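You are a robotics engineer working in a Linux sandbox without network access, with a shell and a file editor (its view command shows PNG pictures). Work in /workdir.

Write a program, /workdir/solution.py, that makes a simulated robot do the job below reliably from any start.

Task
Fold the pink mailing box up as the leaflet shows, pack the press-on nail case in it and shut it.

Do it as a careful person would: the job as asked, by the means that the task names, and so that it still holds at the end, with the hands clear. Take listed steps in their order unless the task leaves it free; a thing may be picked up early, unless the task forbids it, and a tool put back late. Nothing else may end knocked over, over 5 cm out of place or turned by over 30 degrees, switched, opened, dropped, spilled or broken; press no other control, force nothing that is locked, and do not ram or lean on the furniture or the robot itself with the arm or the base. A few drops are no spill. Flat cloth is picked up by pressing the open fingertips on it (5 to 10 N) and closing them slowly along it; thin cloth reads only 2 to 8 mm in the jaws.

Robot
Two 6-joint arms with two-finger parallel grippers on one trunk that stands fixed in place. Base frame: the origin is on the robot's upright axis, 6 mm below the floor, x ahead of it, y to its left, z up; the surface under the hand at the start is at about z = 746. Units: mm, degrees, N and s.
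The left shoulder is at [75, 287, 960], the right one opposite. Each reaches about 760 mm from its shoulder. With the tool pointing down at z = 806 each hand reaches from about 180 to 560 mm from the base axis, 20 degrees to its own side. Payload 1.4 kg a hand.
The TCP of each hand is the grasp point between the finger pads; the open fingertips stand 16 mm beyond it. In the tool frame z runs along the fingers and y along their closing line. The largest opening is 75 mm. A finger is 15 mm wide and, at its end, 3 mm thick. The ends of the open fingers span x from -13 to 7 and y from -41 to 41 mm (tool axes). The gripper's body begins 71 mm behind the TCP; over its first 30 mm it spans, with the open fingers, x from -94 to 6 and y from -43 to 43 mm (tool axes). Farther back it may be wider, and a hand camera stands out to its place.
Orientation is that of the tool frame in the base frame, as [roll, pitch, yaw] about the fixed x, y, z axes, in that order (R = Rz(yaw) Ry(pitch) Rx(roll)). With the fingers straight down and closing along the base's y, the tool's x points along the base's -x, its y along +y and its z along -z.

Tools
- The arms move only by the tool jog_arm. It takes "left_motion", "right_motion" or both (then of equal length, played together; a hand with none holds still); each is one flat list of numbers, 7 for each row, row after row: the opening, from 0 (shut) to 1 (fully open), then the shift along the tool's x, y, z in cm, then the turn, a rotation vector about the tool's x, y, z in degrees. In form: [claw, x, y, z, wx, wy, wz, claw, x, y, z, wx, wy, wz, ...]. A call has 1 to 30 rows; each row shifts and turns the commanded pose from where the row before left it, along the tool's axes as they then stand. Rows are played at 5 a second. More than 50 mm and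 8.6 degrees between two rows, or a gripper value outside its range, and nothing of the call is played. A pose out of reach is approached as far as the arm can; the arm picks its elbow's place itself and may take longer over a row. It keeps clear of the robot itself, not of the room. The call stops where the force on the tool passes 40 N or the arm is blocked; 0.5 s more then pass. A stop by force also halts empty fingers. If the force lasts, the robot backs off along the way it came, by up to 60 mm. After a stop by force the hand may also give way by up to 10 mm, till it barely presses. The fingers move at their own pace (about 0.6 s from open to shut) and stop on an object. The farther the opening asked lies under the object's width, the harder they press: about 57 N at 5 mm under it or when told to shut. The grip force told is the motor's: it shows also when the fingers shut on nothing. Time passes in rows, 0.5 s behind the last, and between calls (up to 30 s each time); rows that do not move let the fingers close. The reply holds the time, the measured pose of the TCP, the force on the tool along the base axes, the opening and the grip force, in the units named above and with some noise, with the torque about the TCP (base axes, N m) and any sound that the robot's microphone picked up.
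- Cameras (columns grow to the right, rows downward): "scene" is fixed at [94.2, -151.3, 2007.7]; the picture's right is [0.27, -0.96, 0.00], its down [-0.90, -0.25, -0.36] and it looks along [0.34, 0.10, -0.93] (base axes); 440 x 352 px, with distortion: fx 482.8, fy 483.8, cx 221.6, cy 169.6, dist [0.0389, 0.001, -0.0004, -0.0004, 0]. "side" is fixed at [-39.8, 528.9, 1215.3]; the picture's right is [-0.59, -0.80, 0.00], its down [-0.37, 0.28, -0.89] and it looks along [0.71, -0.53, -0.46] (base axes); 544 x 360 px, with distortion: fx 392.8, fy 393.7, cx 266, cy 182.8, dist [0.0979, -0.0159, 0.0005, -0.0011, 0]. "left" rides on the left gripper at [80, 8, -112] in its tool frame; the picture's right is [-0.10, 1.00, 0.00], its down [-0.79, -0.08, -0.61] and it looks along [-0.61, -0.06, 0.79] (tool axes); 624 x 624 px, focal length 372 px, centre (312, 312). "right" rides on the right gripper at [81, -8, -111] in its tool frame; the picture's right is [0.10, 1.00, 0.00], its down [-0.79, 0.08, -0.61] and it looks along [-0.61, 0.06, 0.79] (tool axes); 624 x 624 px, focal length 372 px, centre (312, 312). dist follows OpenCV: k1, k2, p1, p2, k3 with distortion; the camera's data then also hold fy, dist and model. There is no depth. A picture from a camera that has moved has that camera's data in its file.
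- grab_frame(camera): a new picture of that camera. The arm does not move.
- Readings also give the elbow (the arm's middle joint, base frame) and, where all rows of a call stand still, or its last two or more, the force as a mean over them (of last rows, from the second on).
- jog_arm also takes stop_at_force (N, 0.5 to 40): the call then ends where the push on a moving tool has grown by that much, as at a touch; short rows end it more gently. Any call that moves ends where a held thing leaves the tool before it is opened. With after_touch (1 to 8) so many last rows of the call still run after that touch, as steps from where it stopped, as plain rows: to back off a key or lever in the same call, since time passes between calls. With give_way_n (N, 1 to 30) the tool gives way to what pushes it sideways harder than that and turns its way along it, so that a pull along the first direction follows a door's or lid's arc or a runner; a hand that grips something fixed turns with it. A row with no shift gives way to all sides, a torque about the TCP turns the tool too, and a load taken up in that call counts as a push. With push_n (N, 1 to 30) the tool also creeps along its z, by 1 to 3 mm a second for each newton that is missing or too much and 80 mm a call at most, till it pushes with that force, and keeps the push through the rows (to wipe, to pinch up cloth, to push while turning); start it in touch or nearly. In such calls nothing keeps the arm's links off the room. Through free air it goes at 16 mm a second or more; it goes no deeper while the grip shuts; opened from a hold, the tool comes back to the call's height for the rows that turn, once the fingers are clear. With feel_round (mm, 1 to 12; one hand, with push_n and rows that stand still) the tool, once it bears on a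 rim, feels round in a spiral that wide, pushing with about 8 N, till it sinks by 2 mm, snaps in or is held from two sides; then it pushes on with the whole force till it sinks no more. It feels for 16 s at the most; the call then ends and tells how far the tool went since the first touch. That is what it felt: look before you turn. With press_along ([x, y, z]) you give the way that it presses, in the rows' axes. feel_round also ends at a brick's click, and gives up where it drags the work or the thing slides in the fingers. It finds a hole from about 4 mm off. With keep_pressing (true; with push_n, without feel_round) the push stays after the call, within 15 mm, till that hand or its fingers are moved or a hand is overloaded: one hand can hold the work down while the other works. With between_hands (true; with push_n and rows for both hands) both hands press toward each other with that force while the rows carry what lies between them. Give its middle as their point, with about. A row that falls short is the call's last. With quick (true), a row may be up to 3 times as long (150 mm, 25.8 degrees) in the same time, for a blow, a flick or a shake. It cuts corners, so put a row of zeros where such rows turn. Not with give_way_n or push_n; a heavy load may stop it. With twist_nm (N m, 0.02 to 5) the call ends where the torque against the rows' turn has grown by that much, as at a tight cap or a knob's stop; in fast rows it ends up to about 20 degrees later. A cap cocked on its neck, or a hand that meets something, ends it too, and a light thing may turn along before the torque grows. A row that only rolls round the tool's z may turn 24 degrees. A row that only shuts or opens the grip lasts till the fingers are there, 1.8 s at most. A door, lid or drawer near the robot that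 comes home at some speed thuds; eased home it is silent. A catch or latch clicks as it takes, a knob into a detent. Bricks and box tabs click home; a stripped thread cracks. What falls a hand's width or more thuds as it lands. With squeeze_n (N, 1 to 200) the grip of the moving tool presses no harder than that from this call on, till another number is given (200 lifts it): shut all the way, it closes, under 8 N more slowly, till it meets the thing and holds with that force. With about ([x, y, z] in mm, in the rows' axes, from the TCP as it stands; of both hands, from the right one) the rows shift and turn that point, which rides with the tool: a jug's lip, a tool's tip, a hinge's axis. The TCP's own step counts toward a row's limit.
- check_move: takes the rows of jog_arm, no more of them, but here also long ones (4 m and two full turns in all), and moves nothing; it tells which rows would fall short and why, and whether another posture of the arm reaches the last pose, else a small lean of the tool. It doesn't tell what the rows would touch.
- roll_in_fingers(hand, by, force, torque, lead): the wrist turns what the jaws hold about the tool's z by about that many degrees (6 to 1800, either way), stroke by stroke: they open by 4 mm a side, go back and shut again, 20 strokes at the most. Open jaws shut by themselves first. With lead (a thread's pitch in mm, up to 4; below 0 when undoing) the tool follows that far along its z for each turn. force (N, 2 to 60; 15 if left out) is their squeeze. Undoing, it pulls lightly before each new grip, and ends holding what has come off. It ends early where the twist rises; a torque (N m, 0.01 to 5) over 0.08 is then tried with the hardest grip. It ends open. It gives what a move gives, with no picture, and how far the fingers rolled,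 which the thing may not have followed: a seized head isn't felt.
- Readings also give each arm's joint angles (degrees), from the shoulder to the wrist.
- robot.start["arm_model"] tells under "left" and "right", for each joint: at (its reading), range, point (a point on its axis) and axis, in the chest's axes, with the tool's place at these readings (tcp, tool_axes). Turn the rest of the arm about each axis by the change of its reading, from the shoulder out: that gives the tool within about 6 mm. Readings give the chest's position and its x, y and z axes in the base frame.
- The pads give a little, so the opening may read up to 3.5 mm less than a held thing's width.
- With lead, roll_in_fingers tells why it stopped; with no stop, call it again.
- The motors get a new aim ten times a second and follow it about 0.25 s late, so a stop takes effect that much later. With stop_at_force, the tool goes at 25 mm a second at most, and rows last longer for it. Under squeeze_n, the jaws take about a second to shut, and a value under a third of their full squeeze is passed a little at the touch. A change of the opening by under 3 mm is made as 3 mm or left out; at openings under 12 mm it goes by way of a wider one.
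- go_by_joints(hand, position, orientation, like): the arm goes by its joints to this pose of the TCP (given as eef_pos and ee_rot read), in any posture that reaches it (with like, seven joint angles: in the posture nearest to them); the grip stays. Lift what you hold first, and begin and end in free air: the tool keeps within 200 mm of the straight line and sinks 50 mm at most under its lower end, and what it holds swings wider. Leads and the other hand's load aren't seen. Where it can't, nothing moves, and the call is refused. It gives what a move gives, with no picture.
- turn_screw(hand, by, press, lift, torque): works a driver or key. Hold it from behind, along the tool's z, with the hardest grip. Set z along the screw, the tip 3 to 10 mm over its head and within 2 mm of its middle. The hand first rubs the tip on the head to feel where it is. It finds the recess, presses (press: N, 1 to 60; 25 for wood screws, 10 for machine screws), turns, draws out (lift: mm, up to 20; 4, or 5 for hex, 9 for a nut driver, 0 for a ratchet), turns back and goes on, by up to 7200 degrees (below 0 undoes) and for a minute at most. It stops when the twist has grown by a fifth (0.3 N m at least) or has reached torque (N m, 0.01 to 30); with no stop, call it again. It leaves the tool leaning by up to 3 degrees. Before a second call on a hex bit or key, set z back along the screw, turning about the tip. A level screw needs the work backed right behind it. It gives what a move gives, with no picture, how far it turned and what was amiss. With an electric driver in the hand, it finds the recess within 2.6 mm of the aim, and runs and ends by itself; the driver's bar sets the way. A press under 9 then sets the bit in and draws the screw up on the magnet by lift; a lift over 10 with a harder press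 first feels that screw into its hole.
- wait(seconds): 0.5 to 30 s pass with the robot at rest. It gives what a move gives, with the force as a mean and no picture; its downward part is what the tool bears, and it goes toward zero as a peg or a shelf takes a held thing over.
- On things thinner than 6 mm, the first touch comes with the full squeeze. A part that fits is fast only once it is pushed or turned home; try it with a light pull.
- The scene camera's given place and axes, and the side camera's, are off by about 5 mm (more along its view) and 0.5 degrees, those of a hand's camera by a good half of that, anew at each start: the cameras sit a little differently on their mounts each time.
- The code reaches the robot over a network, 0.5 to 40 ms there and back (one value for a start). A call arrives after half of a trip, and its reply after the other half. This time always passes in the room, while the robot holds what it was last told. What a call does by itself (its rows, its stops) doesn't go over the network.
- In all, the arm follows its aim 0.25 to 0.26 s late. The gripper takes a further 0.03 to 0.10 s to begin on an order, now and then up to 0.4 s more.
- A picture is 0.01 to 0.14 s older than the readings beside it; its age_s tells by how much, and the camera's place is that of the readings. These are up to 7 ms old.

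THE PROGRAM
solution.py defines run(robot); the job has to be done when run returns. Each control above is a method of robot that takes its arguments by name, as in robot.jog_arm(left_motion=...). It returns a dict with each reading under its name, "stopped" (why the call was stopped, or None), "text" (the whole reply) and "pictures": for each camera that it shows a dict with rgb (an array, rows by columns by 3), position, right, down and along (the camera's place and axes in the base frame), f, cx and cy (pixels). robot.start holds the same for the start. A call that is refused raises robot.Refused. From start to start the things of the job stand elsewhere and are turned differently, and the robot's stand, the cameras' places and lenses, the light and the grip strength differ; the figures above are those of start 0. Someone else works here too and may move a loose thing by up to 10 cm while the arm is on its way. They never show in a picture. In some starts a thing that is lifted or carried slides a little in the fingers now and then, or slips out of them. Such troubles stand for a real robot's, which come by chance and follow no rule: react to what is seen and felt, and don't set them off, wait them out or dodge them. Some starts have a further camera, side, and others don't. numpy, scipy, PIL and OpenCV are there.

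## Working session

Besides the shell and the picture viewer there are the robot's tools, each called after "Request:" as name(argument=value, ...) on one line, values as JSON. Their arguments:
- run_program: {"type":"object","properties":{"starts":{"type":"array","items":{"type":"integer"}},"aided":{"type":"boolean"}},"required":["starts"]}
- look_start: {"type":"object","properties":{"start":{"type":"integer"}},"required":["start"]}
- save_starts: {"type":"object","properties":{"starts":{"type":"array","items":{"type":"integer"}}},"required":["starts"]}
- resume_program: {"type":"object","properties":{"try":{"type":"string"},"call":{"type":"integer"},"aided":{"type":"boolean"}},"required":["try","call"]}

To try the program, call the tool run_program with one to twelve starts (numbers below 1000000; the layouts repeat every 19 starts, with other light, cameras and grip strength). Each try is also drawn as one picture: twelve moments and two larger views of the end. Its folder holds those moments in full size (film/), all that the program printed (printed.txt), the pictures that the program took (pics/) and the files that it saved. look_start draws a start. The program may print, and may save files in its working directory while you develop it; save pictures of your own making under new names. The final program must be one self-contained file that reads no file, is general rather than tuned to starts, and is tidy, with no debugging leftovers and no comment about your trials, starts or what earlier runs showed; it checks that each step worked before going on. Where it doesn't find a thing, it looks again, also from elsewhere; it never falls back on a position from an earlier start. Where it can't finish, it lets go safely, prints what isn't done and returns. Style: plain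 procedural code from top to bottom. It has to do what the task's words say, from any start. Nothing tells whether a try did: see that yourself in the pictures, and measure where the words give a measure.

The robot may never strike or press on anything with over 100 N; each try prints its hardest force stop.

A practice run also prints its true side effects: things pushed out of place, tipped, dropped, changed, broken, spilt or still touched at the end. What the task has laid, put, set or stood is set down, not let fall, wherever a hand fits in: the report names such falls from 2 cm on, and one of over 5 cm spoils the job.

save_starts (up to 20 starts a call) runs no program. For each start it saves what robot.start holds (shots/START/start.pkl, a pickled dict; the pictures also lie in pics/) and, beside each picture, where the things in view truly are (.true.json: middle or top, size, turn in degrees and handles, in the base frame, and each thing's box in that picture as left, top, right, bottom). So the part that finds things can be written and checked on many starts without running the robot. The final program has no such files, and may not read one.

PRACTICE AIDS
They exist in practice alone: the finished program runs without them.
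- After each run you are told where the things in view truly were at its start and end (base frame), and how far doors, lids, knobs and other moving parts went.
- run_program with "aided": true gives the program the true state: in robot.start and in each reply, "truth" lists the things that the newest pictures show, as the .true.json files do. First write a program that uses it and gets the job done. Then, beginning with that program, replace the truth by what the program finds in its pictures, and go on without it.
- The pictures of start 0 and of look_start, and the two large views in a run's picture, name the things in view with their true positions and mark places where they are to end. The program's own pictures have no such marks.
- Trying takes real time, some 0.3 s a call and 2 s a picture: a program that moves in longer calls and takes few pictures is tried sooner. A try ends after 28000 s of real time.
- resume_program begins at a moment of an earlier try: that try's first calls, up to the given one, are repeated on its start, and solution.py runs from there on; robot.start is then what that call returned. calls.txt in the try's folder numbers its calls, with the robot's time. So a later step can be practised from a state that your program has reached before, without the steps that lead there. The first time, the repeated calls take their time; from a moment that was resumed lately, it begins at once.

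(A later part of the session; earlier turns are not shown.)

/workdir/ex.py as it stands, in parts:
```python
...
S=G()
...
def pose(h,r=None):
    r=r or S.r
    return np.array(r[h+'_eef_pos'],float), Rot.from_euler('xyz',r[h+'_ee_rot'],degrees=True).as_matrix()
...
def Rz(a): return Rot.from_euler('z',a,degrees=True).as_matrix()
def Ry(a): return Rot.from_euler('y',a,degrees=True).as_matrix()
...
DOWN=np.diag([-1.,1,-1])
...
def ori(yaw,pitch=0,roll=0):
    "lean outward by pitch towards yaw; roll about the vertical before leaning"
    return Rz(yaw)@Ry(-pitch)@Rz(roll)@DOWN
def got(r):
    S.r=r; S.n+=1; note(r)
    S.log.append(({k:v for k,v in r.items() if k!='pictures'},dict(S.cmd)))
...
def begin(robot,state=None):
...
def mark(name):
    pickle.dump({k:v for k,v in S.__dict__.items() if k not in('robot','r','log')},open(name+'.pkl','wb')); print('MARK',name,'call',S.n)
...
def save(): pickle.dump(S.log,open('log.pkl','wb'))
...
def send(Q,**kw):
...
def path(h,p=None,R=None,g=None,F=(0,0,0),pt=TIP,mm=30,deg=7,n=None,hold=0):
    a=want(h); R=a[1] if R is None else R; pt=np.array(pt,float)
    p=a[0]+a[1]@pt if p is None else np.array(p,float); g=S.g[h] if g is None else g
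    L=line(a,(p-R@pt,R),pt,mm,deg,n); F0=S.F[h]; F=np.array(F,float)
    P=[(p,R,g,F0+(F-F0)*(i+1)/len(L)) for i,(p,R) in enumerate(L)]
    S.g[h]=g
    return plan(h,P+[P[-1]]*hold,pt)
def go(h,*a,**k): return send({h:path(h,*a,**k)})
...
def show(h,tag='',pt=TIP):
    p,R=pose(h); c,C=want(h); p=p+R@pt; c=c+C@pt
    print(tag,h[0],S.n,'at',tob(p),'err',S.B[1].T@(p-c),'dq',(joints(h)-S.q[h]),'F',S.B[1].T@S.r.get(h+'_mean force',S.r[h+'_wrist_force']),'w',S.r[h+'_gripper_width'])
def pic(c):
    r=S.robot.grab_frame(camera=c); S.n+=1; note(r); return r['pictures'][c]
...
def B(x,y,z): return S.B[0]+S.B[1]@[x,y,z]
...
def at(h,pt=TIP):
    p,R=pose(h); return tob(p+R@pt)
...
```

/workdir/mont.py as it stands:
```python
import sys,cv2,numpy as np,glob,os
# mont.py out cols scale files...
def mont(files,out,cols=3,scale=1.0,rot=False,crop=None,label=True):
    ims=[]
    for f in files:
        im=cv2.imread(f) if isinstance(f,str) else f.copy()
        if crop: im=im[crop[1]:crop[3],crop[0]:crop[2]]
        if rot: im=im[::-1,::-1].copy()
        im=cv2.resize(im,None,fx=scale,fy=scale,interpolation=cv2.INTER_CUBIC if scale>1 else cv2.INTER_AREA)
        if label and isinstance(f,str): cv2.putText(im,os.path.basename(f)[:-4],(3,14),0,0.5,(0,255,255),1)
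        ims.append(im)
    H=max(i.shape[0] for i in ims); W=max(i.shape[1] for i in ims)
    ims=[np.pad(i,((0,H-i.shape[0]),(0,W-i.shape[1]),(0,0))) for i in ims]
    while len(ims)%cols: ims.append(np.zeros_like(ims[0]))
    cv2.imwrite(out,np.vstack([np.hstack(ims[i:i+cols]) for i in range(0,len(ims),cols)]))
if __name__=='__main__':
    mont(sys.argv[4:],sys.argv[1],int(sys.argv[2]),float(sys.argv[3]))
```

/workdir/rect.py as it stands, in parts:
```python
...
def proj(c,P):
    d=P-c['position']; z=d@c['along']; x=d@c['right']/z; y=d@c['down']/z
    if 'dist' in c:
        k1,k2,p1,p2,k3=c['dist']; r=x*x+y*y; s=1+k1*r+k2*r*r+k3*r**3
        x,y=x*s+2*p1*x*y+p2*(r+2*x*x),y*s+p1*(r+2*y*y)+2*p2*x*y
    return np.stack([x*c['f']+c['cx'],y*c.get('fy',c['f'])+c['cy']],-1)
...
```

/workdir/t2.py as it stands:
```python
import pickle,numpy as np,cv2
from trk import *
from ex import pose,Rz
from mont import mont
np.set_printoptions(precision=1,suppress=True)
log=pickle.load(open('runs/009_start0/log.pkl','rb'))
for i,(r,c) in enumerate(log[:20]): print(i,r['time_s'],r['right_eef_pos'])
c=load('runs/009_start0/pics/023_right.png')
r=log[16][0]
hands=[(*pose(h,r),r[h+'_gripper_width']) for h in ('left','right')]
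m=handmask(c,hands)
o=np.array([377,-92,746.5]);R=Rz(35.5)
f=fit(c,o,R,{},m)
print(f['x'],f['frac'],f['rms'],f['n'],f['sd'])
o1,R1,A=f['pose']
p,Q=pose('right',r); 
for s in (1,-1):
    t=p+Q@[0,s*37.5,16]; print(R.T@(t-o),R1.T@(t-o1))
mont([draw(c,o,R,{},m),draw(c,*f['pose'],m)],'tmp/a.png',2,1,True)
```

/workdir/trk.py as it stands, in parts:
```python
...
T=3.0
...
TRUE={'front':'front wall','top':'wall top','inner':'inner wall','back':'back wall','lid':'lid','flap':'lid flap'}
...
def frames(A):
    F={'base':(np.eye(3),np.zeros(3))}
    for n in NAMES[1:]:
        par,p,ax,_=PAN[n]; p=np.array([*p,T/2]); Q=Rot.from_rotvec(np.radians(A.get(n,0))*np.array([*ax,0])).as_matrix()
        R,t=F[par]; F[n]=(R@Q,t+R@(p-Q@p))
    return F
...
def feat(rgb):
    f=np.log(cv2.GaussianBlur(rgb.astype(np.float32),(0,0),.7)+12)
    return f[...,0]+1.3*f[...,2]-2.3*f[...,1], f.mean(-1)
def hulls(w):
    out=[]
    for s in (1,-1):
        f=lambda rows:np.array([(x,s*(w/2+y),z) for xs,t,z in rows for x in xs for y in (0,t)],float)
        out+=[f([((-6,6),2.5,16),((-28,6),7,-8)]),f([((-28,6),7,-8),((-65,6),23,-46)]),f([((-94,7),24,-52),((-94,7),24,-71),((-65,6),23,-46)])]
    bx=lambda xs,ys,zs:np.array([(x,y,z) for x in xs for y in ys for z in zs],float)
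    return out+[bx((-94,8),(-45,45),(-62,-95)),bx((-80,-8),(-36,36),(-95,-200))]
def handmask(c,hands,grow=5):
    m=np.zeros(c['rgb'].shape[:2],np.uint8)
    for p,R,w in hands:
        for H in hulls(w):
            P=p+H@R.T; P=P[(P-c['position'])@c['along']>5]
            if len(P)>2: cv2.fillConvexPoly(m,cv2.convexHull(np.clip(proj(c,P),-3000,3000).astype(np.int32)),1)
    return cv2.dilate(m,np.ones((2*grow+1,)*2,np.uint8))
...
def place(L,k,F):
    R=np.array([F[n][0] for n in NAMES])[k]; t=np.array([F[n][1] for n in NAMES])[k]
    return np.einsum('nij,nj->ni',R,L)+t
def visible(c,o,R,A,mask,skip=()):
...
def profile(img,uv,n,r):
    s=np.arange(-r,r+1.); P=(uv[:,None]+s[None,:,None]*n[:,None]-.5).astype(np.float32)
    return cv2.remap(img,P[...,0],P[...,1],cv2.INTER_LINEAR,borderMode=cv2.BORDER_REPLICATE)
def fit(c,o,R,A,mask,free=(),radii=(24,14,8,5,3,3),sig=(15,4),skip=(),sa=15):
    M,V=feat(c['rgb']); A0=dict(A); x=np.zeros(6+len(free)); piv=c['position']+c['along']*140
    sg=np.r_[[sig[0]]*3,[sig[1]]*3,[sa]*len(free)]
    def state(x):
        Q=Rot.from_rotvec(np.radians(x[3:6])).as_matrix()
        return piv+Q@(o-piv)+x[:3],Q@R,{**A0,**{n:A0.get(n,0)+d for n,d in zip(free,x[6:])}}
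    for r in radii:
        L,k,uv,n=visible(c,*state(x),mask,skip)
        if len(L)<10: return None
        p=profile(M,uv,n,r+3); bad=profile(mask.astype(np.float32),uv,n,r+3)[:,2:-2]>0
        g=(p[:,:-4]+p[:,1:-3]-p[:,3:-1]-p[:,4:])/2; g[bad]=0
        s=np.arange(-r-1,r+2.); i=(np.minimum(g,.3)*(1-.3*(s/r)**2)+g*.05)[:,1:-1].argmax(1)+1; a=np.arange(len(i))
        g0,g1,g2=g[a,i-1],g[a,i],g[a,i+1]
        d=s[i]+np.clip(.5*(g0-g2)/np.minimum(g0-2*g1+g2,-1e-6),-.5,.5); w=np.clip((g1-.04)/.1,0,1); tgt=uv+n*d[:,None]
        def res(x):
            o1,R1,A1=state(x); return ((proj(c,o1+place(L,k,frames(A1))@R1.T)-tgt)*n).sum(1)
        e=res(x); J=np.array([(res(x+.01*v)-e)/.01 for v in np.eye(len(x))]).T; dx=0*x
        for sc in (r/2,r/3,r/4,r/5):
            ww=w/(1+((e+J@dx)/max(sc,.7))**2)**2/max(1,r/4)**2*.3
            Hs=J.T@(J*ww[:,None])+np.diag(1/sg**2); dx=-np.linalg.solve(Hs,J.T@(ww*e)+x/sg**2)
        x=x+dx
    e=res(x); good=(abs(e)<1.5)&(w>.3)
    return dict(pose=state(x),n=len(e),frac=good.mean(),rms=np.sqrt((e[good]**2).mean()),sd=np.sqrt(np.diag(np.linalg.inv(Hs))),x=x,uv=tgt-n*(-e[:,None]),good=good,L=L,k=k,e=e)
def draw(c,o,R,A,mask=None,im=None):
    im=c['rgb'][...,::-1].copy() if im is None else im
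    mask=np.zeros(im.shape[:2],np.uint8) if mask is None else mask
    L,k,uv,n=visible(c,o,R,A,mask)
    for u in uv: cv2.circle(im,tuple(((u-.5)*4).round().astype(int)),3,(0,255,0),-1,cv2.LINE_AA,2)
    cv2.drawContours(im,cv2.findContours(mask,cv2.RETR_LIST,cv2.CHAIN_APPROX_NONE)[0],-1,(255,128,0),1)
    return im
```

View /workdir/runs/010_start0/film.png

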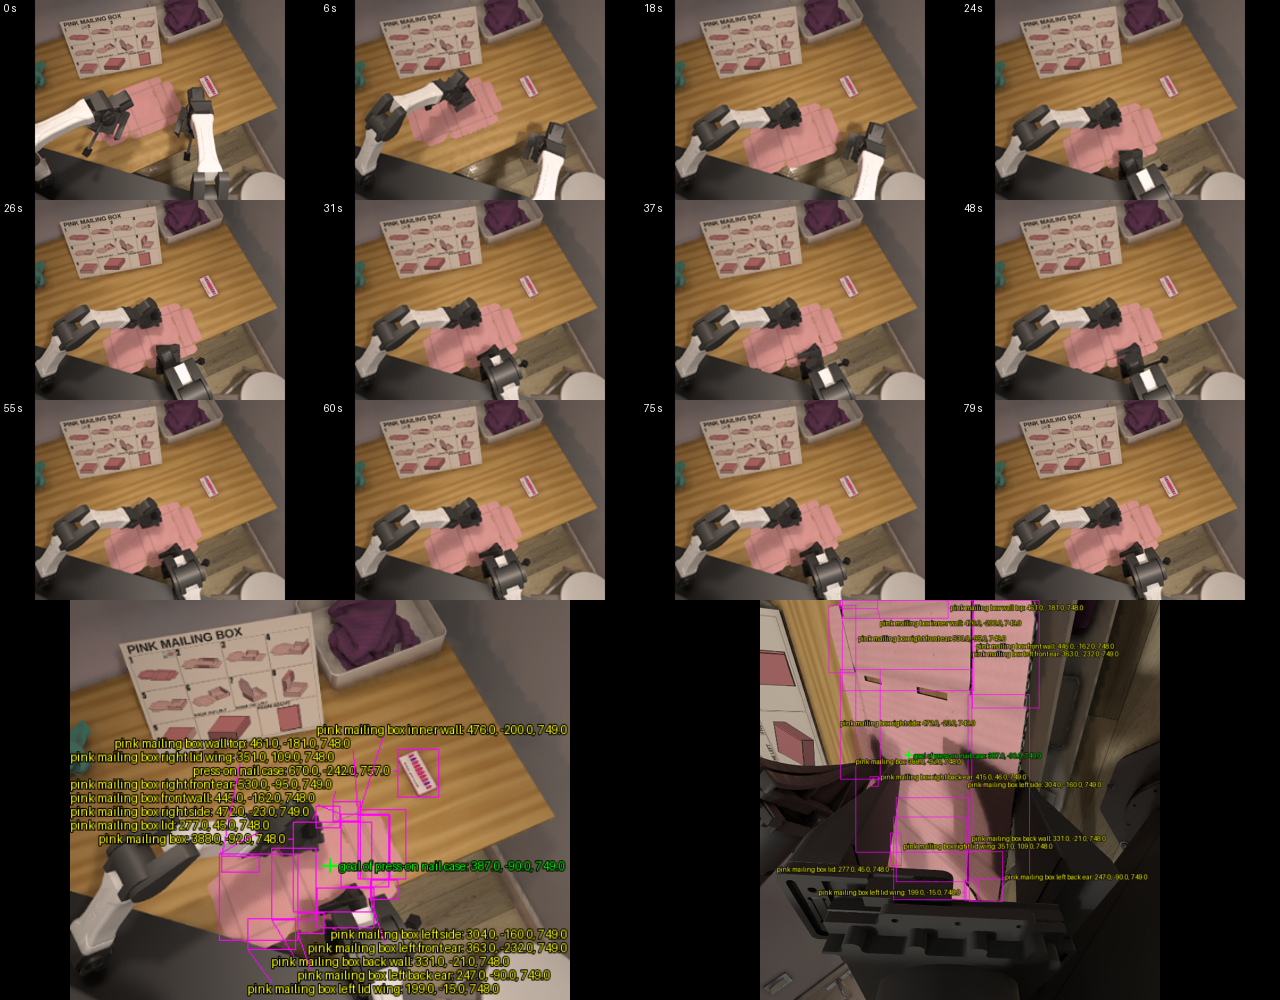

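```bash
cd /workdir; python3 - <<'E'
s=open('trk.py').read()
i=s.index('def fit('); j=s.index('def draw(')
new='''def fit(c,o,R,A,mask,free=(),radii=(12,8,5,3,3),sig=(8,3),skip=(),sa=10,wide=50):
    M,V=feat(c['rgb']); A0=dict(A); x=np.zeros(6+len(free)); piv=c['position']+c['along']*140
    sg=np.r_[[sig[0]]*3,[sig[1]]*3,[sa]*len(free)]; rng=np.random.default_rng(0); mk=mask.astype(np.float32)
    def state(x):
        Q=Rot.from_rotvec(np.radians(x[3:6])).as_matrix()
        return piv+Q@(o-piv)+x[:3],Q@R,{**A0,**{n:A0.get(n,0)+d for n,d in zip(free,x[6:])}}
    def measure(x,r):
        L,k,uv,n=visible(c,*state(x),mask,skip)
        if len(L)<10: return None
        p=profile(M,uv,n,r+3); bad=profile(mk,uv,n,r+3)[:,2:-2]>0
        g=(p[:,:-4]+p[:,1:-3]-p[:,3:-1]-p[:,4:])/2; g[bad]=0
        def res(x):
            o1,R1,A1=state(x); return ((proj(c,o1+place(L,k,frames(A1))@R1.T)-uv)*n).sum(1)
        e=res(x); return L,k,uv,n,g,np.array([(res(x+.01*v)-e)/.01 for v in np.eye(len(x))]).T
    for r in ((wide,wide//2) if wide else ()):
        m=measure(x,r)
        if m is None: return None
        L,k,uv,n,g,J=m; g=np.clip((g-.04)/.12,0,1).astype(np.float32); a=np.arange(len(g))
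        D=rng.normal(size=(3000,len(x)))*sg*(r/wide)
        for b in (6,4,3,2,1.5):
            G=cv2.GaussianBlur(cv2.dilate(g,np.ones((1,2*int(b/2)+1),np.uint8)),(0,1),b/2,sigmaY=.01); G[:,[0,-1]]=0
            sc=G[a,np.clip(np.rint(D@J.T).astype(int)+r+1,0,2*r+2)].sum(1)-1.5*(((x+D)/sg)**2).sum(1)
            E=D[np.argsort(-sc)[:40]]
            C=np.linalg.inv(J.T@J/len(J)/b**2*len(x)+np.diag(4/sg**2))
            D=np.r_[E,E[rng.integers(0,40,1500)]+rng.multivariate_normal(0*x,C,1500)]
        x=x+E[0]
    for r in radii:
        m=measure(x,r)
        if m is None: return None
        L,k,uv,n,g,J=m
        s=np.arange(-r-1,r+2.); i=(np.minimum(g,.3)*(1-.5*(s/r)**2)+g*.05)[:,1:-1].argmax(1)+1; a=np.arange(len(i))
        g0,g1,g2=g[a,i-1],g[a,i],g[a,i+1]
        d=s[i]+np.clip(.5*(g0-g2)/np.minimum(g0-2*g1+g2,-1e-6),-.5,.5); w=np.clip((g1-.04)/.1,0,1); dx=0*x
        for sc in (r/2,r/3,r/4,r/5):
            ww=w/(1+((J@dx-d)/max(sc,.8))**2)**2/max(1,r/4)**2*.3
            Hs=J.T@(J*ww[:,None])+np.diag(1/sg**2); dx=np.linalg.solve(Hs,J.T@(ww*d)-x/sg**2)
        x=x+dx
    e=J@dx-d; good=(abs(e)<1.5)&(w>.3)
    return dict(pose=state(x),n=len(e),frac=good.mean(),rms=np.sqrt((e[good]**2).mean()),sd=np.sqrt(np.diag(np.linalg.inv(Hs))),x=x,good=good,L=L,k=k,e=e)
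'''
s=s[:i]+new+s[j:]
s=s.replace("return out+[bx((-94,8),(-45,45),(-62,-95))","return out+[bx((-94,8),(-45,45),(-66,-95))")
open('trk.py','w').write(s)
E
cat >> t2.py <<'E'
import time;t=time.time();fit(c,o,R,{},m);print(time.time()-t)
E
python3 t2.py | tail -4
```

```text
[ 5.7  3.9 -4.8 -1.  -0.5  3.2] 0.7054794520547946 0.5021563991162434 146 [0.3 0.6 1.  0.3 0.2 0.2]
[-120.3  -11.2  -19.5] [-126.8   -8.8  -14.6]
[-57.8 -28.4  18.3] [-65.5 -30.2  23. ]
0.04747343063354492
```

View /workdir/tmp/a.png

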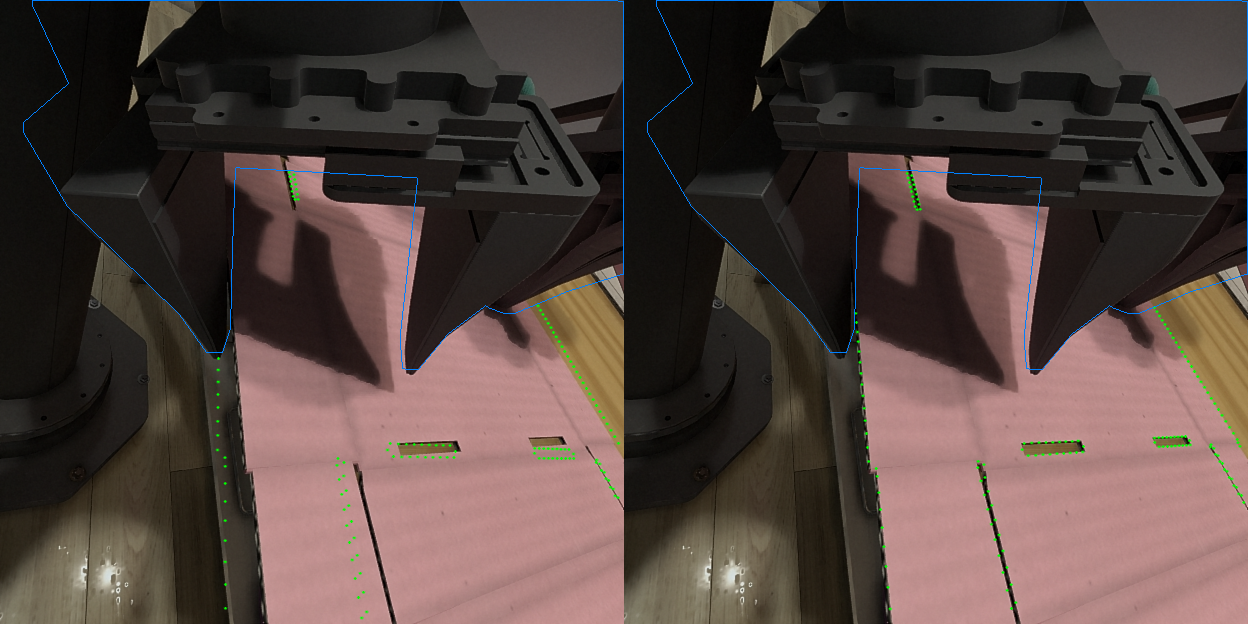

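```bash
cd /workdir; cat >> ex.py <<'E'

import trk, cv2
def angles(): return {n:S.T[t]['now'] for n,t in trk.TRUE.items()}
def brief(A=None,lim=2.5): return ' '.join('%s=%.0f'%(n,a) for n,a in (A or angles()).items() if abs(a)>lim)
def hands(): return [(*pose(h),S.r[h+'_gripper_width']) for h in H]
def truebox():
    b=S.T['pink mailing box']; o=np.array(b['centre']); o[2]-=1.5
    a=np.array(S.T['front wall']['axis']);c=np.array(S.T['back wall']['axis']); p=np.array(S.T['back wall']['pivot'])-np.array(S.T['front wall']['pivot'])
    return o,Rz(np.degrees(np.arctan2(p[1],p[0]))-90)
def look(h,free=(),quiet=False):
    "box pose in the read frame of hand h"
    c=pic(h); m=trk.handmask(c,hands()); o,R=truebox(); A=angles()
    if not hasattr(S,'E'): S.E={}
    Q,t=S.E.get(h,(np.eye(3),np.zeros(3)))
    f=trk.fit(c,Q@o+t,Q@R,A,m,free)
    if f is None: print('look failed'); return
    o1,R1,A1=f['pose']; Q=R1@R.T; S.E[h]=(Q,o1-Q@o); use(h)
    cv2.imwrite('look%03d%s.png'%(S.n,h[0]),trk.draw(c,o1,R1,A1,m)[::-1,::-1])
    if not quiet: print('look',h[0],S.n,'x',f['x'],'sd',f['sd'],'n',f['n'],'frac %.2f'%f['frac'],'tip',at(h))
    return f
def use(h):
    o,R=truebox(); Q,t=getattr(S,'E',{}).get(h,(np.eye(3),np.zeros(3))); S.B=(Q@o+t,Q@R)
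def bo(yaw,pitch=0,roll=0): return S.B[1]@ori(yaw,pitch,roll)
def st(tag=''):
    o,R=truebox(); print(tag,S.n,'| box',o,'%.1f'%np.degrees(np.arctan2(R[1,0],R[0,0])),'t',S.T['pink mailing box']['tilt'],'|',brief())
def squeeze(h,n):
    got(S.robot.jog_arm(**{h+'_motion':[S.g[h],0,0,0,0,0,0]},squeeze_n=n))
E
cat > solution.py <<'E'
import sys; sys.path.insert(0,'/workdir')
from ex import *
def run(robot):
    begin(robot); L,Rr=H; use(L); st()
    go(Rr,[250,-330,950],ori(0,10))
    w=68.; pt=np.array([0,w/2,16.])
    Rb=lambda a: S.B[1]@Ry(a)@Rz(-90)@DOWN
    print('tool y in box',S.B[1].T@Rb(0)[:,1])
    go(L,B(-68,0,50),Rb(0),w/75,pt=pt); look(L)
    go(L,B(-68,0,15),Rb(-3),pt=pt,mm=15); look(L)
    go(L,B(-68,0,3),Rb(-3),pt=pt,mm=6,hold=2); show(L,pt=pt)
    go(L,F=(0,0,-20),pt=pt,n=4,hold=2); show(L,pt=pt); look(L); print(at(L,pt),at(L,pt*[1,-1,1]))
    mark('a')
    send({L:path(L,g=0,F=(0,0,-20),pt=pt,hold=8)},squeeze_n=10); show(L,pt=pt); st(); print(S.r['left_gripper_force'])
    for a in (0,3,6,10,15,20,25,30,35):
        send({L:path(L,R=Rb(a),g=0,F=(0,0,-20),pt=pt,deg=2,hold=2)}); show(L,a,pt=pt); st()
    look(L)
    go(L,g=1,pt=pt,hold=4);st()
    go(L,B(-50,0,60),pt=pt);st()
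    got(robot.wait(seconds=4));st()
    save()
E
```

```text
(no output)
```

Request:
run_program(starts=[4], aided=true)

```text
start 4: the program crashed; ended at 2 s after 2 calls; force stops 0; side effects: none; picture: runs/011_start4/film.png
truly, at the start (base frame, mm): pink mailing box middle [437.0, 188.0, 737.0], turned 89.0 degrees; press-on nail case middle [662.0, 37.0, 746.0], turned -99.0 degrees; pink mailing box inside top [435.0, 188.0, 738.0], turned 89.0 degrees; pink mailing box right lid wing middle [259.0, 289.0, 737.0], turned to 0.0 degrees (shut 90.0, open 0.0); pink mailing box right back ear middle [348.0, 297.0, 737.0], turned to 0.0 degrees (shut 90.0, open 0.0); pink mailing box back wall middle [346.0, 190.0, 737.0], turned to -0.0 degrees (shut 90.0, open 0.0); pink mailing box lid middle [260.0, 191.0, 737.0], turned to -0.0 degrees (shut 90.0, open 0.0); pink mailing box lid flap middle [179.0, 192.0, 737.0], turned to 0.0 degrees (shut 90.0, open 0.0); pink mailing box right side middle [438.0, 296.0, 737.0], turned to 0.0 degrees (shut 90.0, open 0.0); pink mailing box left lid wing middle [256.0, 93.0, 737.0], turned to 0.0 degrees (shut 90.0, open 0.0); pink mailing box left back ear middle [345.0, 82.0, 737.0], turned to 0.0 degrees (shut 90.0, open 0.0); pink mailing box left side middle [435.0, 80.0, 737.0], turned to 0.0 degrees (shut 90.0, open 0.0); pink mailing box front wall middle [528.0, 187.0, 737.0], turned to -0.0 degrees (shut 90.0, open 0.0); pink mailing box right front ear middle [531.0, 295.0, 737.0], turned to -0.0 degrees (shut 90.0, open 0.0); pink mailing box wall top middle [552.0, 186.0, 737.0], turned to -0.0 degrees (shut 90.0, open 0.0); pink mailing box inner wall middle [577.0, 186.0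, 737.0], turned to 0.0 degrees (shut 90.0, open 0.0)
truly, at the end (base frame, mm): pink mailing box middle [437.0, 188.0, 737.0], turned 89.0 degrees; press-on nail case middle [662.0, 37.0, 746.0], turned -99.0 degrees; pink mailing box inside top [435.0, 188.0, 738.0], turned 89.0 degrees; pink mailing box right lid wing middle [259.0, 289.0, 737.0], turned to 0.0 degrees (shut 90.0, open 0.0); pink mailing box right back ear middle [348.0, 297.0, 737.0], turned to 0.0 degrees (shut 90.0, open 0.0); pink mailing box back wall middle [346.0, 190.0, 737.0], turned to -0.0 degrees (shut 90.0, open 0.0); pink mailing box lid middle [260.0, 191.0, 737.0], turned to -0.0 degrees (shut 90.0, open 0.0); pink mailing box lid flap middle [179.0, 192.0, 737.0], turned to 0.0 degrees (shut 90.0, open 0.0); pink mailing box right side middle [438.0, 296.0, 737.0], turned to 0.0 degrees (shut 90.0, open 0.0); pink mailing box left lid wing middle [256.0, 93.0, 737.0], turned to 0.0 degrees (shut 90.0, open 0.0); pink mailing box left back ear middle [345.0, 82.0, 737.0], turned to 0.0 degrees (shut 90.0, open 0.0); pink mailing box left side middle [435.0, 80.0, 737.0], turned to 0.0 degrees (shut 90.0, open 0.0); pink mailing box front wall middle [528.0, 187.0, 737.0], turned to -0.0 degrees (shut 90.0, open 0.0); pink mailing box right front ear middle [531.0, 295.0, 737.0], turned to -0.0 degrees (shut 90.0, open 0.0); pink mailing box wall top middle [552.0, 186.0, 737.0], turned to -0.0 degrees (shut 90.0, open 0.0); pink mailing box inner wall middle [577.0, 186.0, 737.0], turned to 0.0 degrees (shut 90.0, open 0.0)
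truly, parts that move: pink mailing box right lid wing turns from 90 (shut) to 0 (open) degrees: 0 at the start, 0 to 0 on the way, 0 at the end; pink mailing box right back ear turns from 90 (shut) to 0 (open) degrees: 0 at the start, 0 to 0 on the way, 0 at the end; pink mailing box back wall turns from 90 (shut) to 0 (open) degrees: -0 at the start, -0 to -0 on the way, -0 at the end; pink mailing box lid turns from 90 (shut) to 0 (open) degrees: -0 at the start, -0 to -0 on the way, -0 at the end; pink mailing box lid flap turns from 90 (shut) to 0 (open) degrees: 0 at the start, 0 to 0 on the way, 0 at the end; pink mailing box right side turns from 90 (shut) to 0 (open) degrees: 0 at the start, 0 to 0 on the way, 0 at the end; pink mailing box left lid wing turns from 90 (shut) to 0 (open) degrees: 0 at the start, 0 to 0 on the way, 0 at the end; pink mailing box left back ear turns from 90 (shut) to 0 (open) degrees: 0 at the start, 0 to 0 on the way, 0 at the end
Traceback (most recent call last):
  File "solution.py", line 4, in run
    begin(robot); L,Rr=H; use(L); st()
                                  ~~^^
  File "/workdir/ex.py", line 151, in st
    o,R=truebox(); print(tag,S.n,'| box',o,'%.1f'%np.degrees(np.arctan2(R[1,0],R[0,0])),'t',S.T['pink mailing box']['tilt'],'|',brief())
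                                                                                                                                ~~~~~^^
  File "/workdir/ex.py", line 130, in brief
    def brief(A=None,lim=2.5): return ' '.join('%s=%.0f'%(n,a) for n,a in (A or angles()).items() if abs(a)>lim)
                                                                                ~~~~~~^^
  File "/workdir/ex.py", line 129, in angles
    def angles(): return {n:S.T[t]['now'] for n,t in trk.TRUE.items()}
                            ~~~^^^
KeyError: 'left front ear'
```

```bash
cd /workdir; sed -i "s/def angles(): return {n:S.T\[t\]\['now'\] for n,t in trk.TRUE.items()}/def angles(): return {n:S.T[t]['now'] if t in S.T else 0 for n,t in trk.TRUE.items()}/" ex.py; grep -n "def angles" ex.py
```

```text
129:def angles(): return {n:S.T[t]['now'] if t in S.T else 0 for n,t in trk.TRUE.items()}
```

Request:
run_program(starts=[4], aided=true)

```text
start 4: the program ran to its end; ended at 39 s after 24 calls; force stops 0; side effects: none; picture: runs/012_start4/film.png
truly, at the start (base frame, mm): pink mailing box middle [437.0, 188.0, 737.0], turned 89.0 degrees; press-on nail case middle [662.0, 37.0, 746.0], turned -99.0 degrees; pink mailing box inside top [435.0, 188.0, 738.0], turned 89.0 degrees; pink mailing box right lid wing middle [259.0, 289.0, 737.0], turned to 0.0 degrees (shut 90.0, open 0.0); pink mailing box right back ear middle [348.0, 297.0, 737.0], turned to 0.0 degrees (shut 90.0, open 0.0); pink mailing box back wall middle [346.0, 190.0, 737.0], turned to -0.0 degrees (shut 90.0, open 0.0); pink mailing box lid middle [260.0, 191.0, 737.0], turned to -0.0 degrees (shut 90.0, open 0.0); pink mailing box lid flap middle [179.0, 192.0, 737.0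], turned to 0.0 degrees (shut 90.0, open 0.0); pink mailing box right side middle [438.0, 296.0, 737.0], turned to 0.0 degrees (shut 90.0, open 0.0); pink mailing box left lid wing middle [256.0, 93.0, 737.0], turned to 0.0 degrees (shut 90.0, open 0.0); pink mailing box left back ear middle [345.0, 82.0, 737.0], turned to 0.0 degrees (shut 90.0, open 0.0); pink mailing box left side middle [435.0, 80.0, 737.0], turned to 0.0 degrees (shut 90.0, open 0.0); pink mailing box front wall middle [528.0, 187.0, 737.0], turned to -0.0 degrees (shut 90.0, open 0.0); pink mailing box right front ear middle [531.0, 295.0, 737.0], turned to -0.0 degrees (shut 90.0, open 0.0); pink mailing box wall top middle [552.0, 186.0, 737.0], turned to -0.0 degrees (shut 90.0, open 0.0); pink mailing box inner wall middle [577.0, 186.0, 737.0], turned to 0.0 degrees (shut 90.0, open 0.0)
truly, at the end (base frame, mm): pink mailing box middle [436.0, 181.0, 737.0], turned 88.0 degrees; press-on nail case middle [662.0, 37.0, 746.0], turned -99.0 degrees; pink mailing box inside top [434.0, 181.0, 738.0], turned 88.0 degrees; pink mailing box left side middle [433.0, 73.0, 737.0], turned to 0.1 degrees (shut 90.0, open 0.0); pink mailing box left back ear middle [343.0, 76.0, 737.0], turned to 0.0 degrees (shut 90.0, open 0.0); pink mailing box left front ear middle [526.0, 71.0, 737.0], turned to 0.0 degrees (shut 90.0, open 0.0); pink mailing box back wall middle [345.0, 184.0, 737.0], turned to -0.0 degrees (shut 90.0, open 0.0); pink mailing box front wall middle [527.0, 179.0, 737.0], turned to 0.0 degrees (shut 90.0, open 0.0); pink mailing box wall top middle [552.0, 178.0, 737.0], turned to -0.0 degrees (shut 90.0, open 0.0); pink mailing box inner wall middle [576.0, 177.0, 737.0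], turned to -0.0 degrees (shut 90.0, open 0.0); pink mailing box left lid wing middle [254.0, 88.0, 737.0], turned to 0.0 degrees (shut 90.0, open 0.0); pink mailing box right side middle [439.0, 289.0, 737.0], turned to 0.0 degrees (shut 90.0, open 0.0); pink mailing box lid middle [260.0, 186.0, 737.0], turned to 0.0 degrees (shut 90.0, open 0.0); pink mailing box right back ear middle [349.0, 291.0, 737.0], turned to 0.0 degrees (shut 90.0, open 0.0); pink mailing box right front ear middle [532.0, 287.0, 737.0], turned to 0.0 degrees (shut 90.0, open 0.0); pink mailing box right lid wing middle [260.0, 284.0, 737.0], turned to 0.0 degrees (shut 90.0, open 0.0)
truly, parts that move: pink mailing box right lid wing turns from 90 (shut) to 0 (open) degrees: 0 at the start, 0 to 0 on the way, 0 at the end; pink mailing box right back ear turns from 90 (shut) to 0 (open) degrees: 0 at the start, 0 to 0 on the way, 0 at the end; pink mailing box back wall turns from 90 (shut) to 0 (open) degrees: -0 at the start, -0 to -0 on the way, -0 at the end; pink mailing box lid turns from 90 (shut) to 0 (open) degrees: -0 at the start, -0 to -0 on the way, 0 at the end; pink mailing box lid flap turns from 90 (shut) to 0 (open) degrees: 0 at the start, 0 to 0 on the way, 0 at the end; pink mailing box right side turns from 90 (shut) to 0 (open) degrees: 0 at the start, 0 to 0 on the way, 0 at the end; pink mailing box left lid wing turns from 90 (shut) to 0 (open) degrees: 0 at the start, 0 to 0 on the way, 0 at the end; pink mailing box left back ear turns from 90 (shut) to 0 (open) degrees: 0 at the start, 0 to 0 on the way, 0 at the end
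 2 | box [437.  188.  735.5] 89.2 t 0 | 
tool y in box [1. 0. 0.]
look l 5 x [ 0.8 -6.7  0.8 -0.3 -1.5 -0.9] sd [0.6 0.3 0.8 0.2 0.3 0.1] n 176 frac 0.72 tip [-95.7   1.5  50.2]
look l 7 x [ 0.1 -1.1 -0.1 -0.2 -0.7 -0. ] sd [0.7 0.2 0.7 0.2 0.3 0.1] n 119 frac 0.80 tip [-101.7   -0.3   11.9]
 l 8 at [-67.3   0.5   3.8] err [0.7 0.5 0.8] dq [-0.1  0.2 -0.5  0.6 -0.   0.2] F [-0.  -0.9  4. ] w 68.0
 l 9 at [-69.2   2.   -0.7] err [-1.2  1.9 -3.7] dq [-0.1  0.1  0.6 -0.8 -0.9  0.2] F [-0.8 -3.7 22.4] w 68.0
look l 10 x [-3.1 -1.  -4.  -0.2  0.2  0. ] sd [0.4 0.2 0.6 0.4 0.4 0.1] n 98 frac 0.80 tip [-102.1   -1.5    1.8]
[-68.1  -1.4   3.3] [-136.    -1.7    0.4]
MARK a call 10
 l 11 at [-67.2  -1.4   3.4] err [-0.3  1.9 -3.6] dq [-0.1  0.1  0.6 -0.7 -0.6  0.2] F [-0.  -1.4 20.6] w 61.2
 11 | box [437.  186.  735.5] 89.2 t 0 | 
6.9
0 l 12 at [-64.5  -2.8   4.5] err [ 2.4  0.5 -2.5] dq [ 0.   0.1  0.5 -0.7  0.9  0.5] F [-1.7 -2.9 17.7] w 60.9
 12 | box [437.  186.  735.5] 89.2 t 0 | sideL=3
3 l 13 at [-64.6  -3.1   4.1] err [ 2.3  0.2 -2.9] dq [-0.   0.   0.7 -0.8  0.6  0.4] F [-1.2 -3.3 17.6] w 59.2
 13 | box [437.  186.  735.5] 88.8 t 0 | sideL=7
6 l 14 at [-64.1  -3.1   4.1] err [ 2.8  0.2 -2.9] dq [ 0.1  0.3  0.1 -0.3  0.9  0.3] F [-1.4 -3.1 17.1] w 59.0
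 14 | box [437.  186.  735.5] 88.8 t 0 | sideL=11
10 l 15 at [-58.6  -2.3   2.6] err [ 8.3  1.  -4.4] dq [-0.4  0.   1.2 -0.8  1.1 -0.7] F [ 0.1 -1.8 16.2] w 41.1
 15 | box [437.  185.  735.5] 89.2 t 0 | 
15 l 16 at [-50.1  -2.3  -1. ] err [16.8  1.  -8. ] dq [-1.   0.3  1.4 -0.6  2.2 -1.4] F [ 1.5 -2.8 15.9] w 16.1
 16 | box [437.  183.  735.5] 88.8 t 0 | 
20 l 17 at [-45.6  -2.   -4.9] err [ 21.3   1.3 -11.9] dq [-0.9  0.8  1.2 -0.4  3.6 -1.6] F [ 2.5 -3.4 14.9] w 0.0
 17 | box [437.  180.  735.5] 88.3 t 0 | 
25 l 18 at [-45.6  -1.6  -7.9] err [ 21.3   1.7 -14.9] dq [-1.   0.8  1.6 -1.2  3.8 -1.5] F [ 2.  -3.2 13.6] w 0.0
 18 | box [437.  180.  735.5] 88.8 t 0 | 
30 l 19 at [-45.9  -1.6 -10.6] err [ 21.    1.7 -17.6] dq [-0.8  1.2  1.4 -1.2  4.4 -1.6] F [ 1.5 -2.7 11.8] w 0.0
 19 | box [437.  180.  735.5] 88.8 t 0 | 
35 l 20 at [-46.5  -1.  -13.8] err [ 20.4   2.3 -20.8] dq [-0.7  1.3  1.5 -1.7  4.5 -1.6] F [ 1.1 -2.  12.3] w 0.0
 20 | box [437.  180.  735.5] 88.8 t 0 | 
look l 21 x [-0.2  3.8 -1.1  1.3  0.  -0.1] sd [0.5 0.9 0.5 0.3 0.3 0.2] n 63 frac 0.81 tip [-71.9  -1.6   4.7]
 22 | box [436.  181.  735.5] 88.3 t 0 | 
 23 | box [436.  181.  735.5] 88.3 t 0 | 
 24 | box [436.  181.  735.5] 88.3 t 0 |
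```

```bash
cd /workdir; cat > solution.py <<'E'
import sys; sys.path.insert(0,'/workdir')
from ex import *
def run(robot):
    begin(robot,'/workdir/runs/012_start4/a.pkl'); L,Rr=H; pic(L); use(L); st()
    w=68.; pt=np.array([0,w/2,16.])
    Rb=lambda a: S.B[1]@Ry(a)@Rz(-90)@DOWN
    for sq,fz in ((16,25),(25,30)):
        F=(0,0,-fz)
        send({L:path(L,g=0,F=F,pt=pt,n=2,hold=6)},squeeze_n=sq); show(L,pt=pt); st(); print(S.r['left_gripper_force'])
        for a in (0,5,10,15,20,25,30,35):
            send({L:path(L,R=Rb(a),g=0,F=F,pt=pt,deg=3)}); pt2=np.array([0,S.r['left_gripper_width']/2,16]); show(L,a,pt=pt2); st(S.r['left_gripper_force'])
            if S.r['left_gripper_width']<35: break
        pic(L)
        go(L,pt=pt,n=3);go(L,g=1,pt=pt,hold=4);st()
        go(L,B(-55,0,30),pt=pt);st()
        got(robot.wait(seconds=4));st()
        if angles()['sideL']>10: break
        use(L); go(L,B(-68,0,15),Rb(-3),w/75,pt=pt,mm=15); look(L)
        go(L,B(-68,0,3),Rb(-3),pt=pt,mm=6,hold=2)
        go(L,F=(0,0,-20),pt=pt,n=4,hold=2)
    save()
E
```

```text
(no output)
```

Request:
resume_program(try="012_start4", call=10, aided=true)

```text
start 4: the program ran to its end; ended at 51 s after 31 calls; force stops 0; side effects: none; picture: runs/013_start4/film.png
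truly, at the start (base frame, mm): pink mailing box middle [437.0, 188.0, 737.0], turned 89.0 degrees; press-on nail case middle [662.0, 37.0, 746.0], turned -99.0 degrees; pink mailing box inside top [435.0, 188.0, 738.0], turned 89.0 degrees; pink mailing box right lid wing middle [259.0, 289.0, 737.0], turned to 0.0 degrees (shut 90.0, open 0.0); pink mailing box right back ear middle [348.0, 297.0, 737.0], turned to 0.0 degrees (shut 90.0, open 0.0); pink mailing box back wall middle [346.0, 190.0, 737.0], turned to -0.0 degrees (shut 90.0, open 0.0); pink mailing box lid middle [260.0, 191.0, 737.0], turned to -0.0 degrees (shut 90.0, open 0.0); pink mailing box lid flap middle [179.0, 192.0, 737.0], turned to 0.0 degrees (shut 90.0, open 0.0); pink mailing box right side middle [438.0, 296.0, 737.0], turned to 0.0 degrees (shut 90.0, open 0.0); pink mailing box left lid wing middle [256.0, 93.0, 737.0], turned to 0.0 degrees (shut 90.0, open 0.0); pink mailing box left back ear middle [345.0, 82.0, 737.0], turned to 0.0 degrees (shut 90.0, open 0.0); pink mailing box left side middle [435.0, 80.0, 737.0], turned to 0.0 degrees (shut 90.0, open 0.0); pink mailing box front wall middle [528.0, 187.0, 737.0], turned to -0.0 degrees (shut 90.0, open 0.0); pink mailing box right front ear middle [531.0, 295.0, 737.0], turned to -0.0 degrees (shut 90.0, open 0.0); pink mailing box wall top middle [552.0, 186.0, 737.0], turned to -0.0 degrees (shut 90.0, open 0.0); pink mailing box inner wall middle [577.0, 186.0, 737.0], turned to 0.0 degrees (shut 90.0, open 0.0)
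truly, at the end (base frame, mm): pink mailing box middle [437.0, 191.0, 737.0], turned 90.0 degrees; press-on nail case middle [662.0, 37.0, 746.0], turned -99.0 degrees; pink mailing box inside top [435.0, 191.0, 738.0], turned 90.0 degrees; pink mailing box left side middle [436.0, 84.0, 742.0], turned to 14.7 degrees (shut 90.0, open 0.0); pink mailing box left back ear middle [346.0, 85.0, 742.0], turned to 0.0 degrees (shut 90.0, open 0.0); pink mailing box left front ear middle [529.0, 83.0, 742.0], turned to 0.0 degrees (shut 90.0, open 0.0); pink mailing box back wall middle [346.0, 192.0, 737.0], turned to 0.0 degrees (shut 90.0, open 0.0); pink mailing box front wall middle [528.0, 191.0, 737.0], turned to 0.1 degrees (shut 90.0, open 0.0); pink mailing box wall top middle [553.0, 190.0, 737.0], turned to -0.0 degrees (shut 90.0, open 0.0); pink mailing box inner wall middle [577.0, 190.0, 737.0], turned to -0.0 degrees (shut 90.0, open 0.0); pink mailing box left lid wing middle [257.0, 95.0, 737.0], turned to 0.0 degrees (shut 90.0, open 0.0); pink mailing box right side middle [438.0, 299.0, 737.0], turned to 0.1 degrees (shut 90.0, open 0.0); pink mailing box lid middle [261.0, 193.0, 737.0], turned to -0.0 degrees (shut 90.0, open 0.0); pink mailing box right back ear middle [348.0, 300.0, 737.0], turned to 0.0 degrees (shut 90.0, open 0.0); pink mailing box right front ear middle [531.0, 299.0, 737.0], turned to 0.1 degrees (shut 90.0, open 0.0); pink mailing box right lid wing middle [259.0, 291.0, 737.0], turned to 0.0 degrees (shut 90.0, open 0.0)
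truly, parts that move: pink mailing box right lid wing turns from 90 (shut) to 0 (open) degrees: 0 at the start, 0 to 0 on the way, 0 at the end; pink mailing box right back ear turns from 90 (shut) to 0 (open) degrees: 0 at the start, 0 to 0 on the way, 0 at the end; pink mailing box back wall turns from 90 (shut) to 0 (open) degrees: -0 at the start, -0 to -0 on the way, 0 at the end; pink mailing box lid turns from 90 (shut) to 0 (open) degrees: -0 at the start, -0 to -0 on the way, -0 at the end; pink mailing box lid flap turns from 90 (shut) to 0 (open) degrees: 0 at the start, 0 to 0 on the way, 0 at the end; pink mailing box right side turns from 90 (shut) to 0 (open) degrees: 0 at the start, 0 to 0.1 on the way, 0.1 at the end; pink mailing box left lid wing turns from 90 (shut) to 0 (open) degrees: 0 at the start, 0 to 0 on the way, 0 at the end; pink mailing box left back ear turns from 90 (shut) to 0 (open) degrees: 0 at the start, 0 to 0 on the way, 0 at the end
4.3  0.4 -4. ] dq [ 0.   0.2  0.6 -0.6  1.4  0.4] F [-1.8 -3.  22. ] w 60.3
10.1 15 | box [437.  186.  735.5] 89.2 t 0 | sideL=17
15 l 16 at [-70.7  -2.3   3.6] err [ 7.3  1.  -6.4] dq [-0.3  0.   1.4 -1.2  1.4 -0.6] F [ 0.1 -3.4 21.4] w 45.1
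0.0 16 | box [437.  186.  735.5] 89.2 t 0 | sideL=5
20 l 17 at [-71.8  -2.2   3.8] err [ 13.7   1.1 -10. ] dq [-0.6  0.5  1.2 -0.9  2.3 -1.3] F [ 1.6 -2.2 18.1] w 28.2
0.0 17 | box [437.  185.  735.5] 89.2 t 0 | sideL=5
 20 | box [437.  186.  735.5] 89.2 t 0 | sideL=5
 21 | box [437.  186.  735.5] 89.2 t 0 | sideL=5
 22 | box [437.  186.  735.5] 89.2 t 0 | sideL=5
look l 24 x [ 0.9  2.   4.2  0.5  0.1 -0.1] sd [0.4 0.2 0.6 0.3 0.3 0.1] n 112 frac 0.84 tip [-102.8    2.2    8.8]
 l 27 at [-71.   -0.8  -2.6] err [-3.  -0.8 -5.6] dq [ 0.   0.7 -0.2 -0.8 -0.8 -0.2] F [ 1.  -0.6 29.2] w 59.4
 27 | box [437.  183.  735.5] 88.8 t 0 | sideL=6
22.0
0 l 28 at [-72.   -0.1  -2.8] err [ 0.4 -0.1 -5.8] dq [-0.1  0.7  0.2 -0.8 -0.1  0. ] F [-0.8 -3.  26.2] w 59.2
20.5 28 | box [437.  183.  735.5] 88.8 t 0 | sideL=10
5 l 29 at [-82.3  -1.7  -1.9] err [-3.3 -1.7 -5.9] dq [-0.1  0.1  1.1 -2.5 -1.1 -0.1] F [ 0.2 -1.4 25.9] w 45.8
10.9 29 | box [437.  186.  735.5] 89.2 t 0 | sideL=17
10 l 30 at [-85.8  -0.9  -2.5] err [-3.8 -0.9 -7.9] dq [ 0.1  0.6  0.8 -2.3 -0.6  0.2] F [-1.2 -2.7 23.6] w 39.6
23.3 30 | box [437.  187.  735.5] 89.2 t 0 | sideL=16
15 l 31 at [-84.7  -0.9  -2.4] err [-3.  -0.9 -9. ] dq [ 0.1  0.8  0.8 -2.5 -0.4  0.3] F [-2.  -2.9 24.2] w 39.6
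22.9 31 | box [437.  187.  735.5] 89.2 t 0 | sideL=20
20 l 32 at [-83.7  -0.5  -2.4] err [ -2.4  -0.5 -10.2] dq [ 0.3  0.9  0.9 -2.7  0.   0.5] F [-2.6 -3.5 22.4] w 39.6
22.9 32 | box [437.  187.  735.5] 89.2 t 0 | sideL=25
25 l 33 at [-83.6  -0.2  -2. ] err [ -2.2  -0.2 -11.3] dq [ 0.4  0.9  1.3 -3.2  0.4  0.6] F [-1.5 -3.  24.1] w 38.3
23.6 33 | box [437.  187.  735.5] 89.2 t 0 | sideL=30
30 l 34 at [-82.8  -0.2  -2. ] err [ -1.9  -0.2 -12.5] dq [ 0.7  1.   1.1 -3.1  1.3  0.9] F [-4.6 -3.6 22.6] w 38.3
22.9 34 | box [437.  187.  735.5] 89.2 t 0 | sideL=34
35 l 35 at [-81.8   0.1  -2.5] err [ -1.6   0.1 -14. ] dq [ 0.8  1.1  1.1 -3.2  1.7  0.9] F [-4.4 -3.7 21.3] w 38.3
23.3 35 | box [437.  187.  735.5] 89.2 t 0 | sideL=39
  ! 37 stopped in row 3 (left hand): the held thing left the tool; the commanded pose is now the measured one {}
 39 | box [437.  191.  735.5] 89.6 t 0 | sideL=15
 40 | box [437.  191.  735.5] 89.6 t 0 | sideL=15
 41 | box [437.  191.  735.5] 89.6 t 0 | sideL=15
```

```bash
cd /workdir; head -12 runs/013_start4/printed.txt; ls runs/013_start4/pics; python3 -c "
from mont import mont
import glob
f=sorted(glob.glob('runs/013_start4/pics/*left.png'))
mont([f[-3],f[-1]],'tmp/a.png',2,1,True)"; grep -n "" runs/013_start4/calls.txt | tail -8 | cut -c1-250
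```

```text
 11 | box [437.  188.  735.5] 89.2 t 0 | 
 l 12 at [-67.3  -1.1   2.7] err [-0.4  2.2 -4.3] dq [-0.1  0.2  0.7 -0.8 -0.7  0.2] F [ 1.1 -1.4 26.3] w 61.4
 12 | box [437.  186.  735.5] 89.2 t 0 | 
15.2
0 l 13 at [-68.4  -2.5   3.3] err [ 1.9  0.8 -3.7] dq [-0.1  0.1  0.8 -1.   0.5  0.4] F [-0.8 -3.1 21.7] w 61.2
14.9 13 | box [437.  186.  735.5] 89.2 t 0 | sideL=3
5 l 14 at [-67.7  -2.7   3.6] err [ 2.8  0.6 -3.7] dq [ 0.1  0.   0.8 -0.9  1.2  0.5] F [-1.1 -3.  23.1] w 60.7
12.8 14 | box [437.  186.  735.5] 89.2 t 0 | sideL=10
10 l 15 at [-66.4  -2.9   3.6] err [ 4.3  0.4 -4. ] dq [ 0.   0.2  0.6 -0.6  1.4  0.4] F [-1.8 -3.  22. ] w 60.3
10.1 15 | box [437.  186.  735.5] 89.2 t 0 | sideL=17
15 l 16 at [-70.7  -2.3   3.6] err [ 7.3  1.  -6.4] dq [-0.3  0.   1.4 -1.2  1.4 -0.6] F [ 0.1 -3.4 21.4] w 45.1
0.0 16 | box [437.  186.  735.5] 89.2 t 0 | sideL=5
012_left.json
012_left.png
013_left.json
013_left.png
022_left.json
022_left.png
029_left.json
029_left.png
043_left.json
043_left.png
34:34 40.2 s jog_arm
35:35 41.2 s jog_arm
36:36 41.2 s grab_frame
37:37 42.4 s jog_arm
38:38 43.2 s go_by_joints
39:39 45.3 s jog_arm
40:40 46.2 s jog_arm
41:41 50.8 s wait
```

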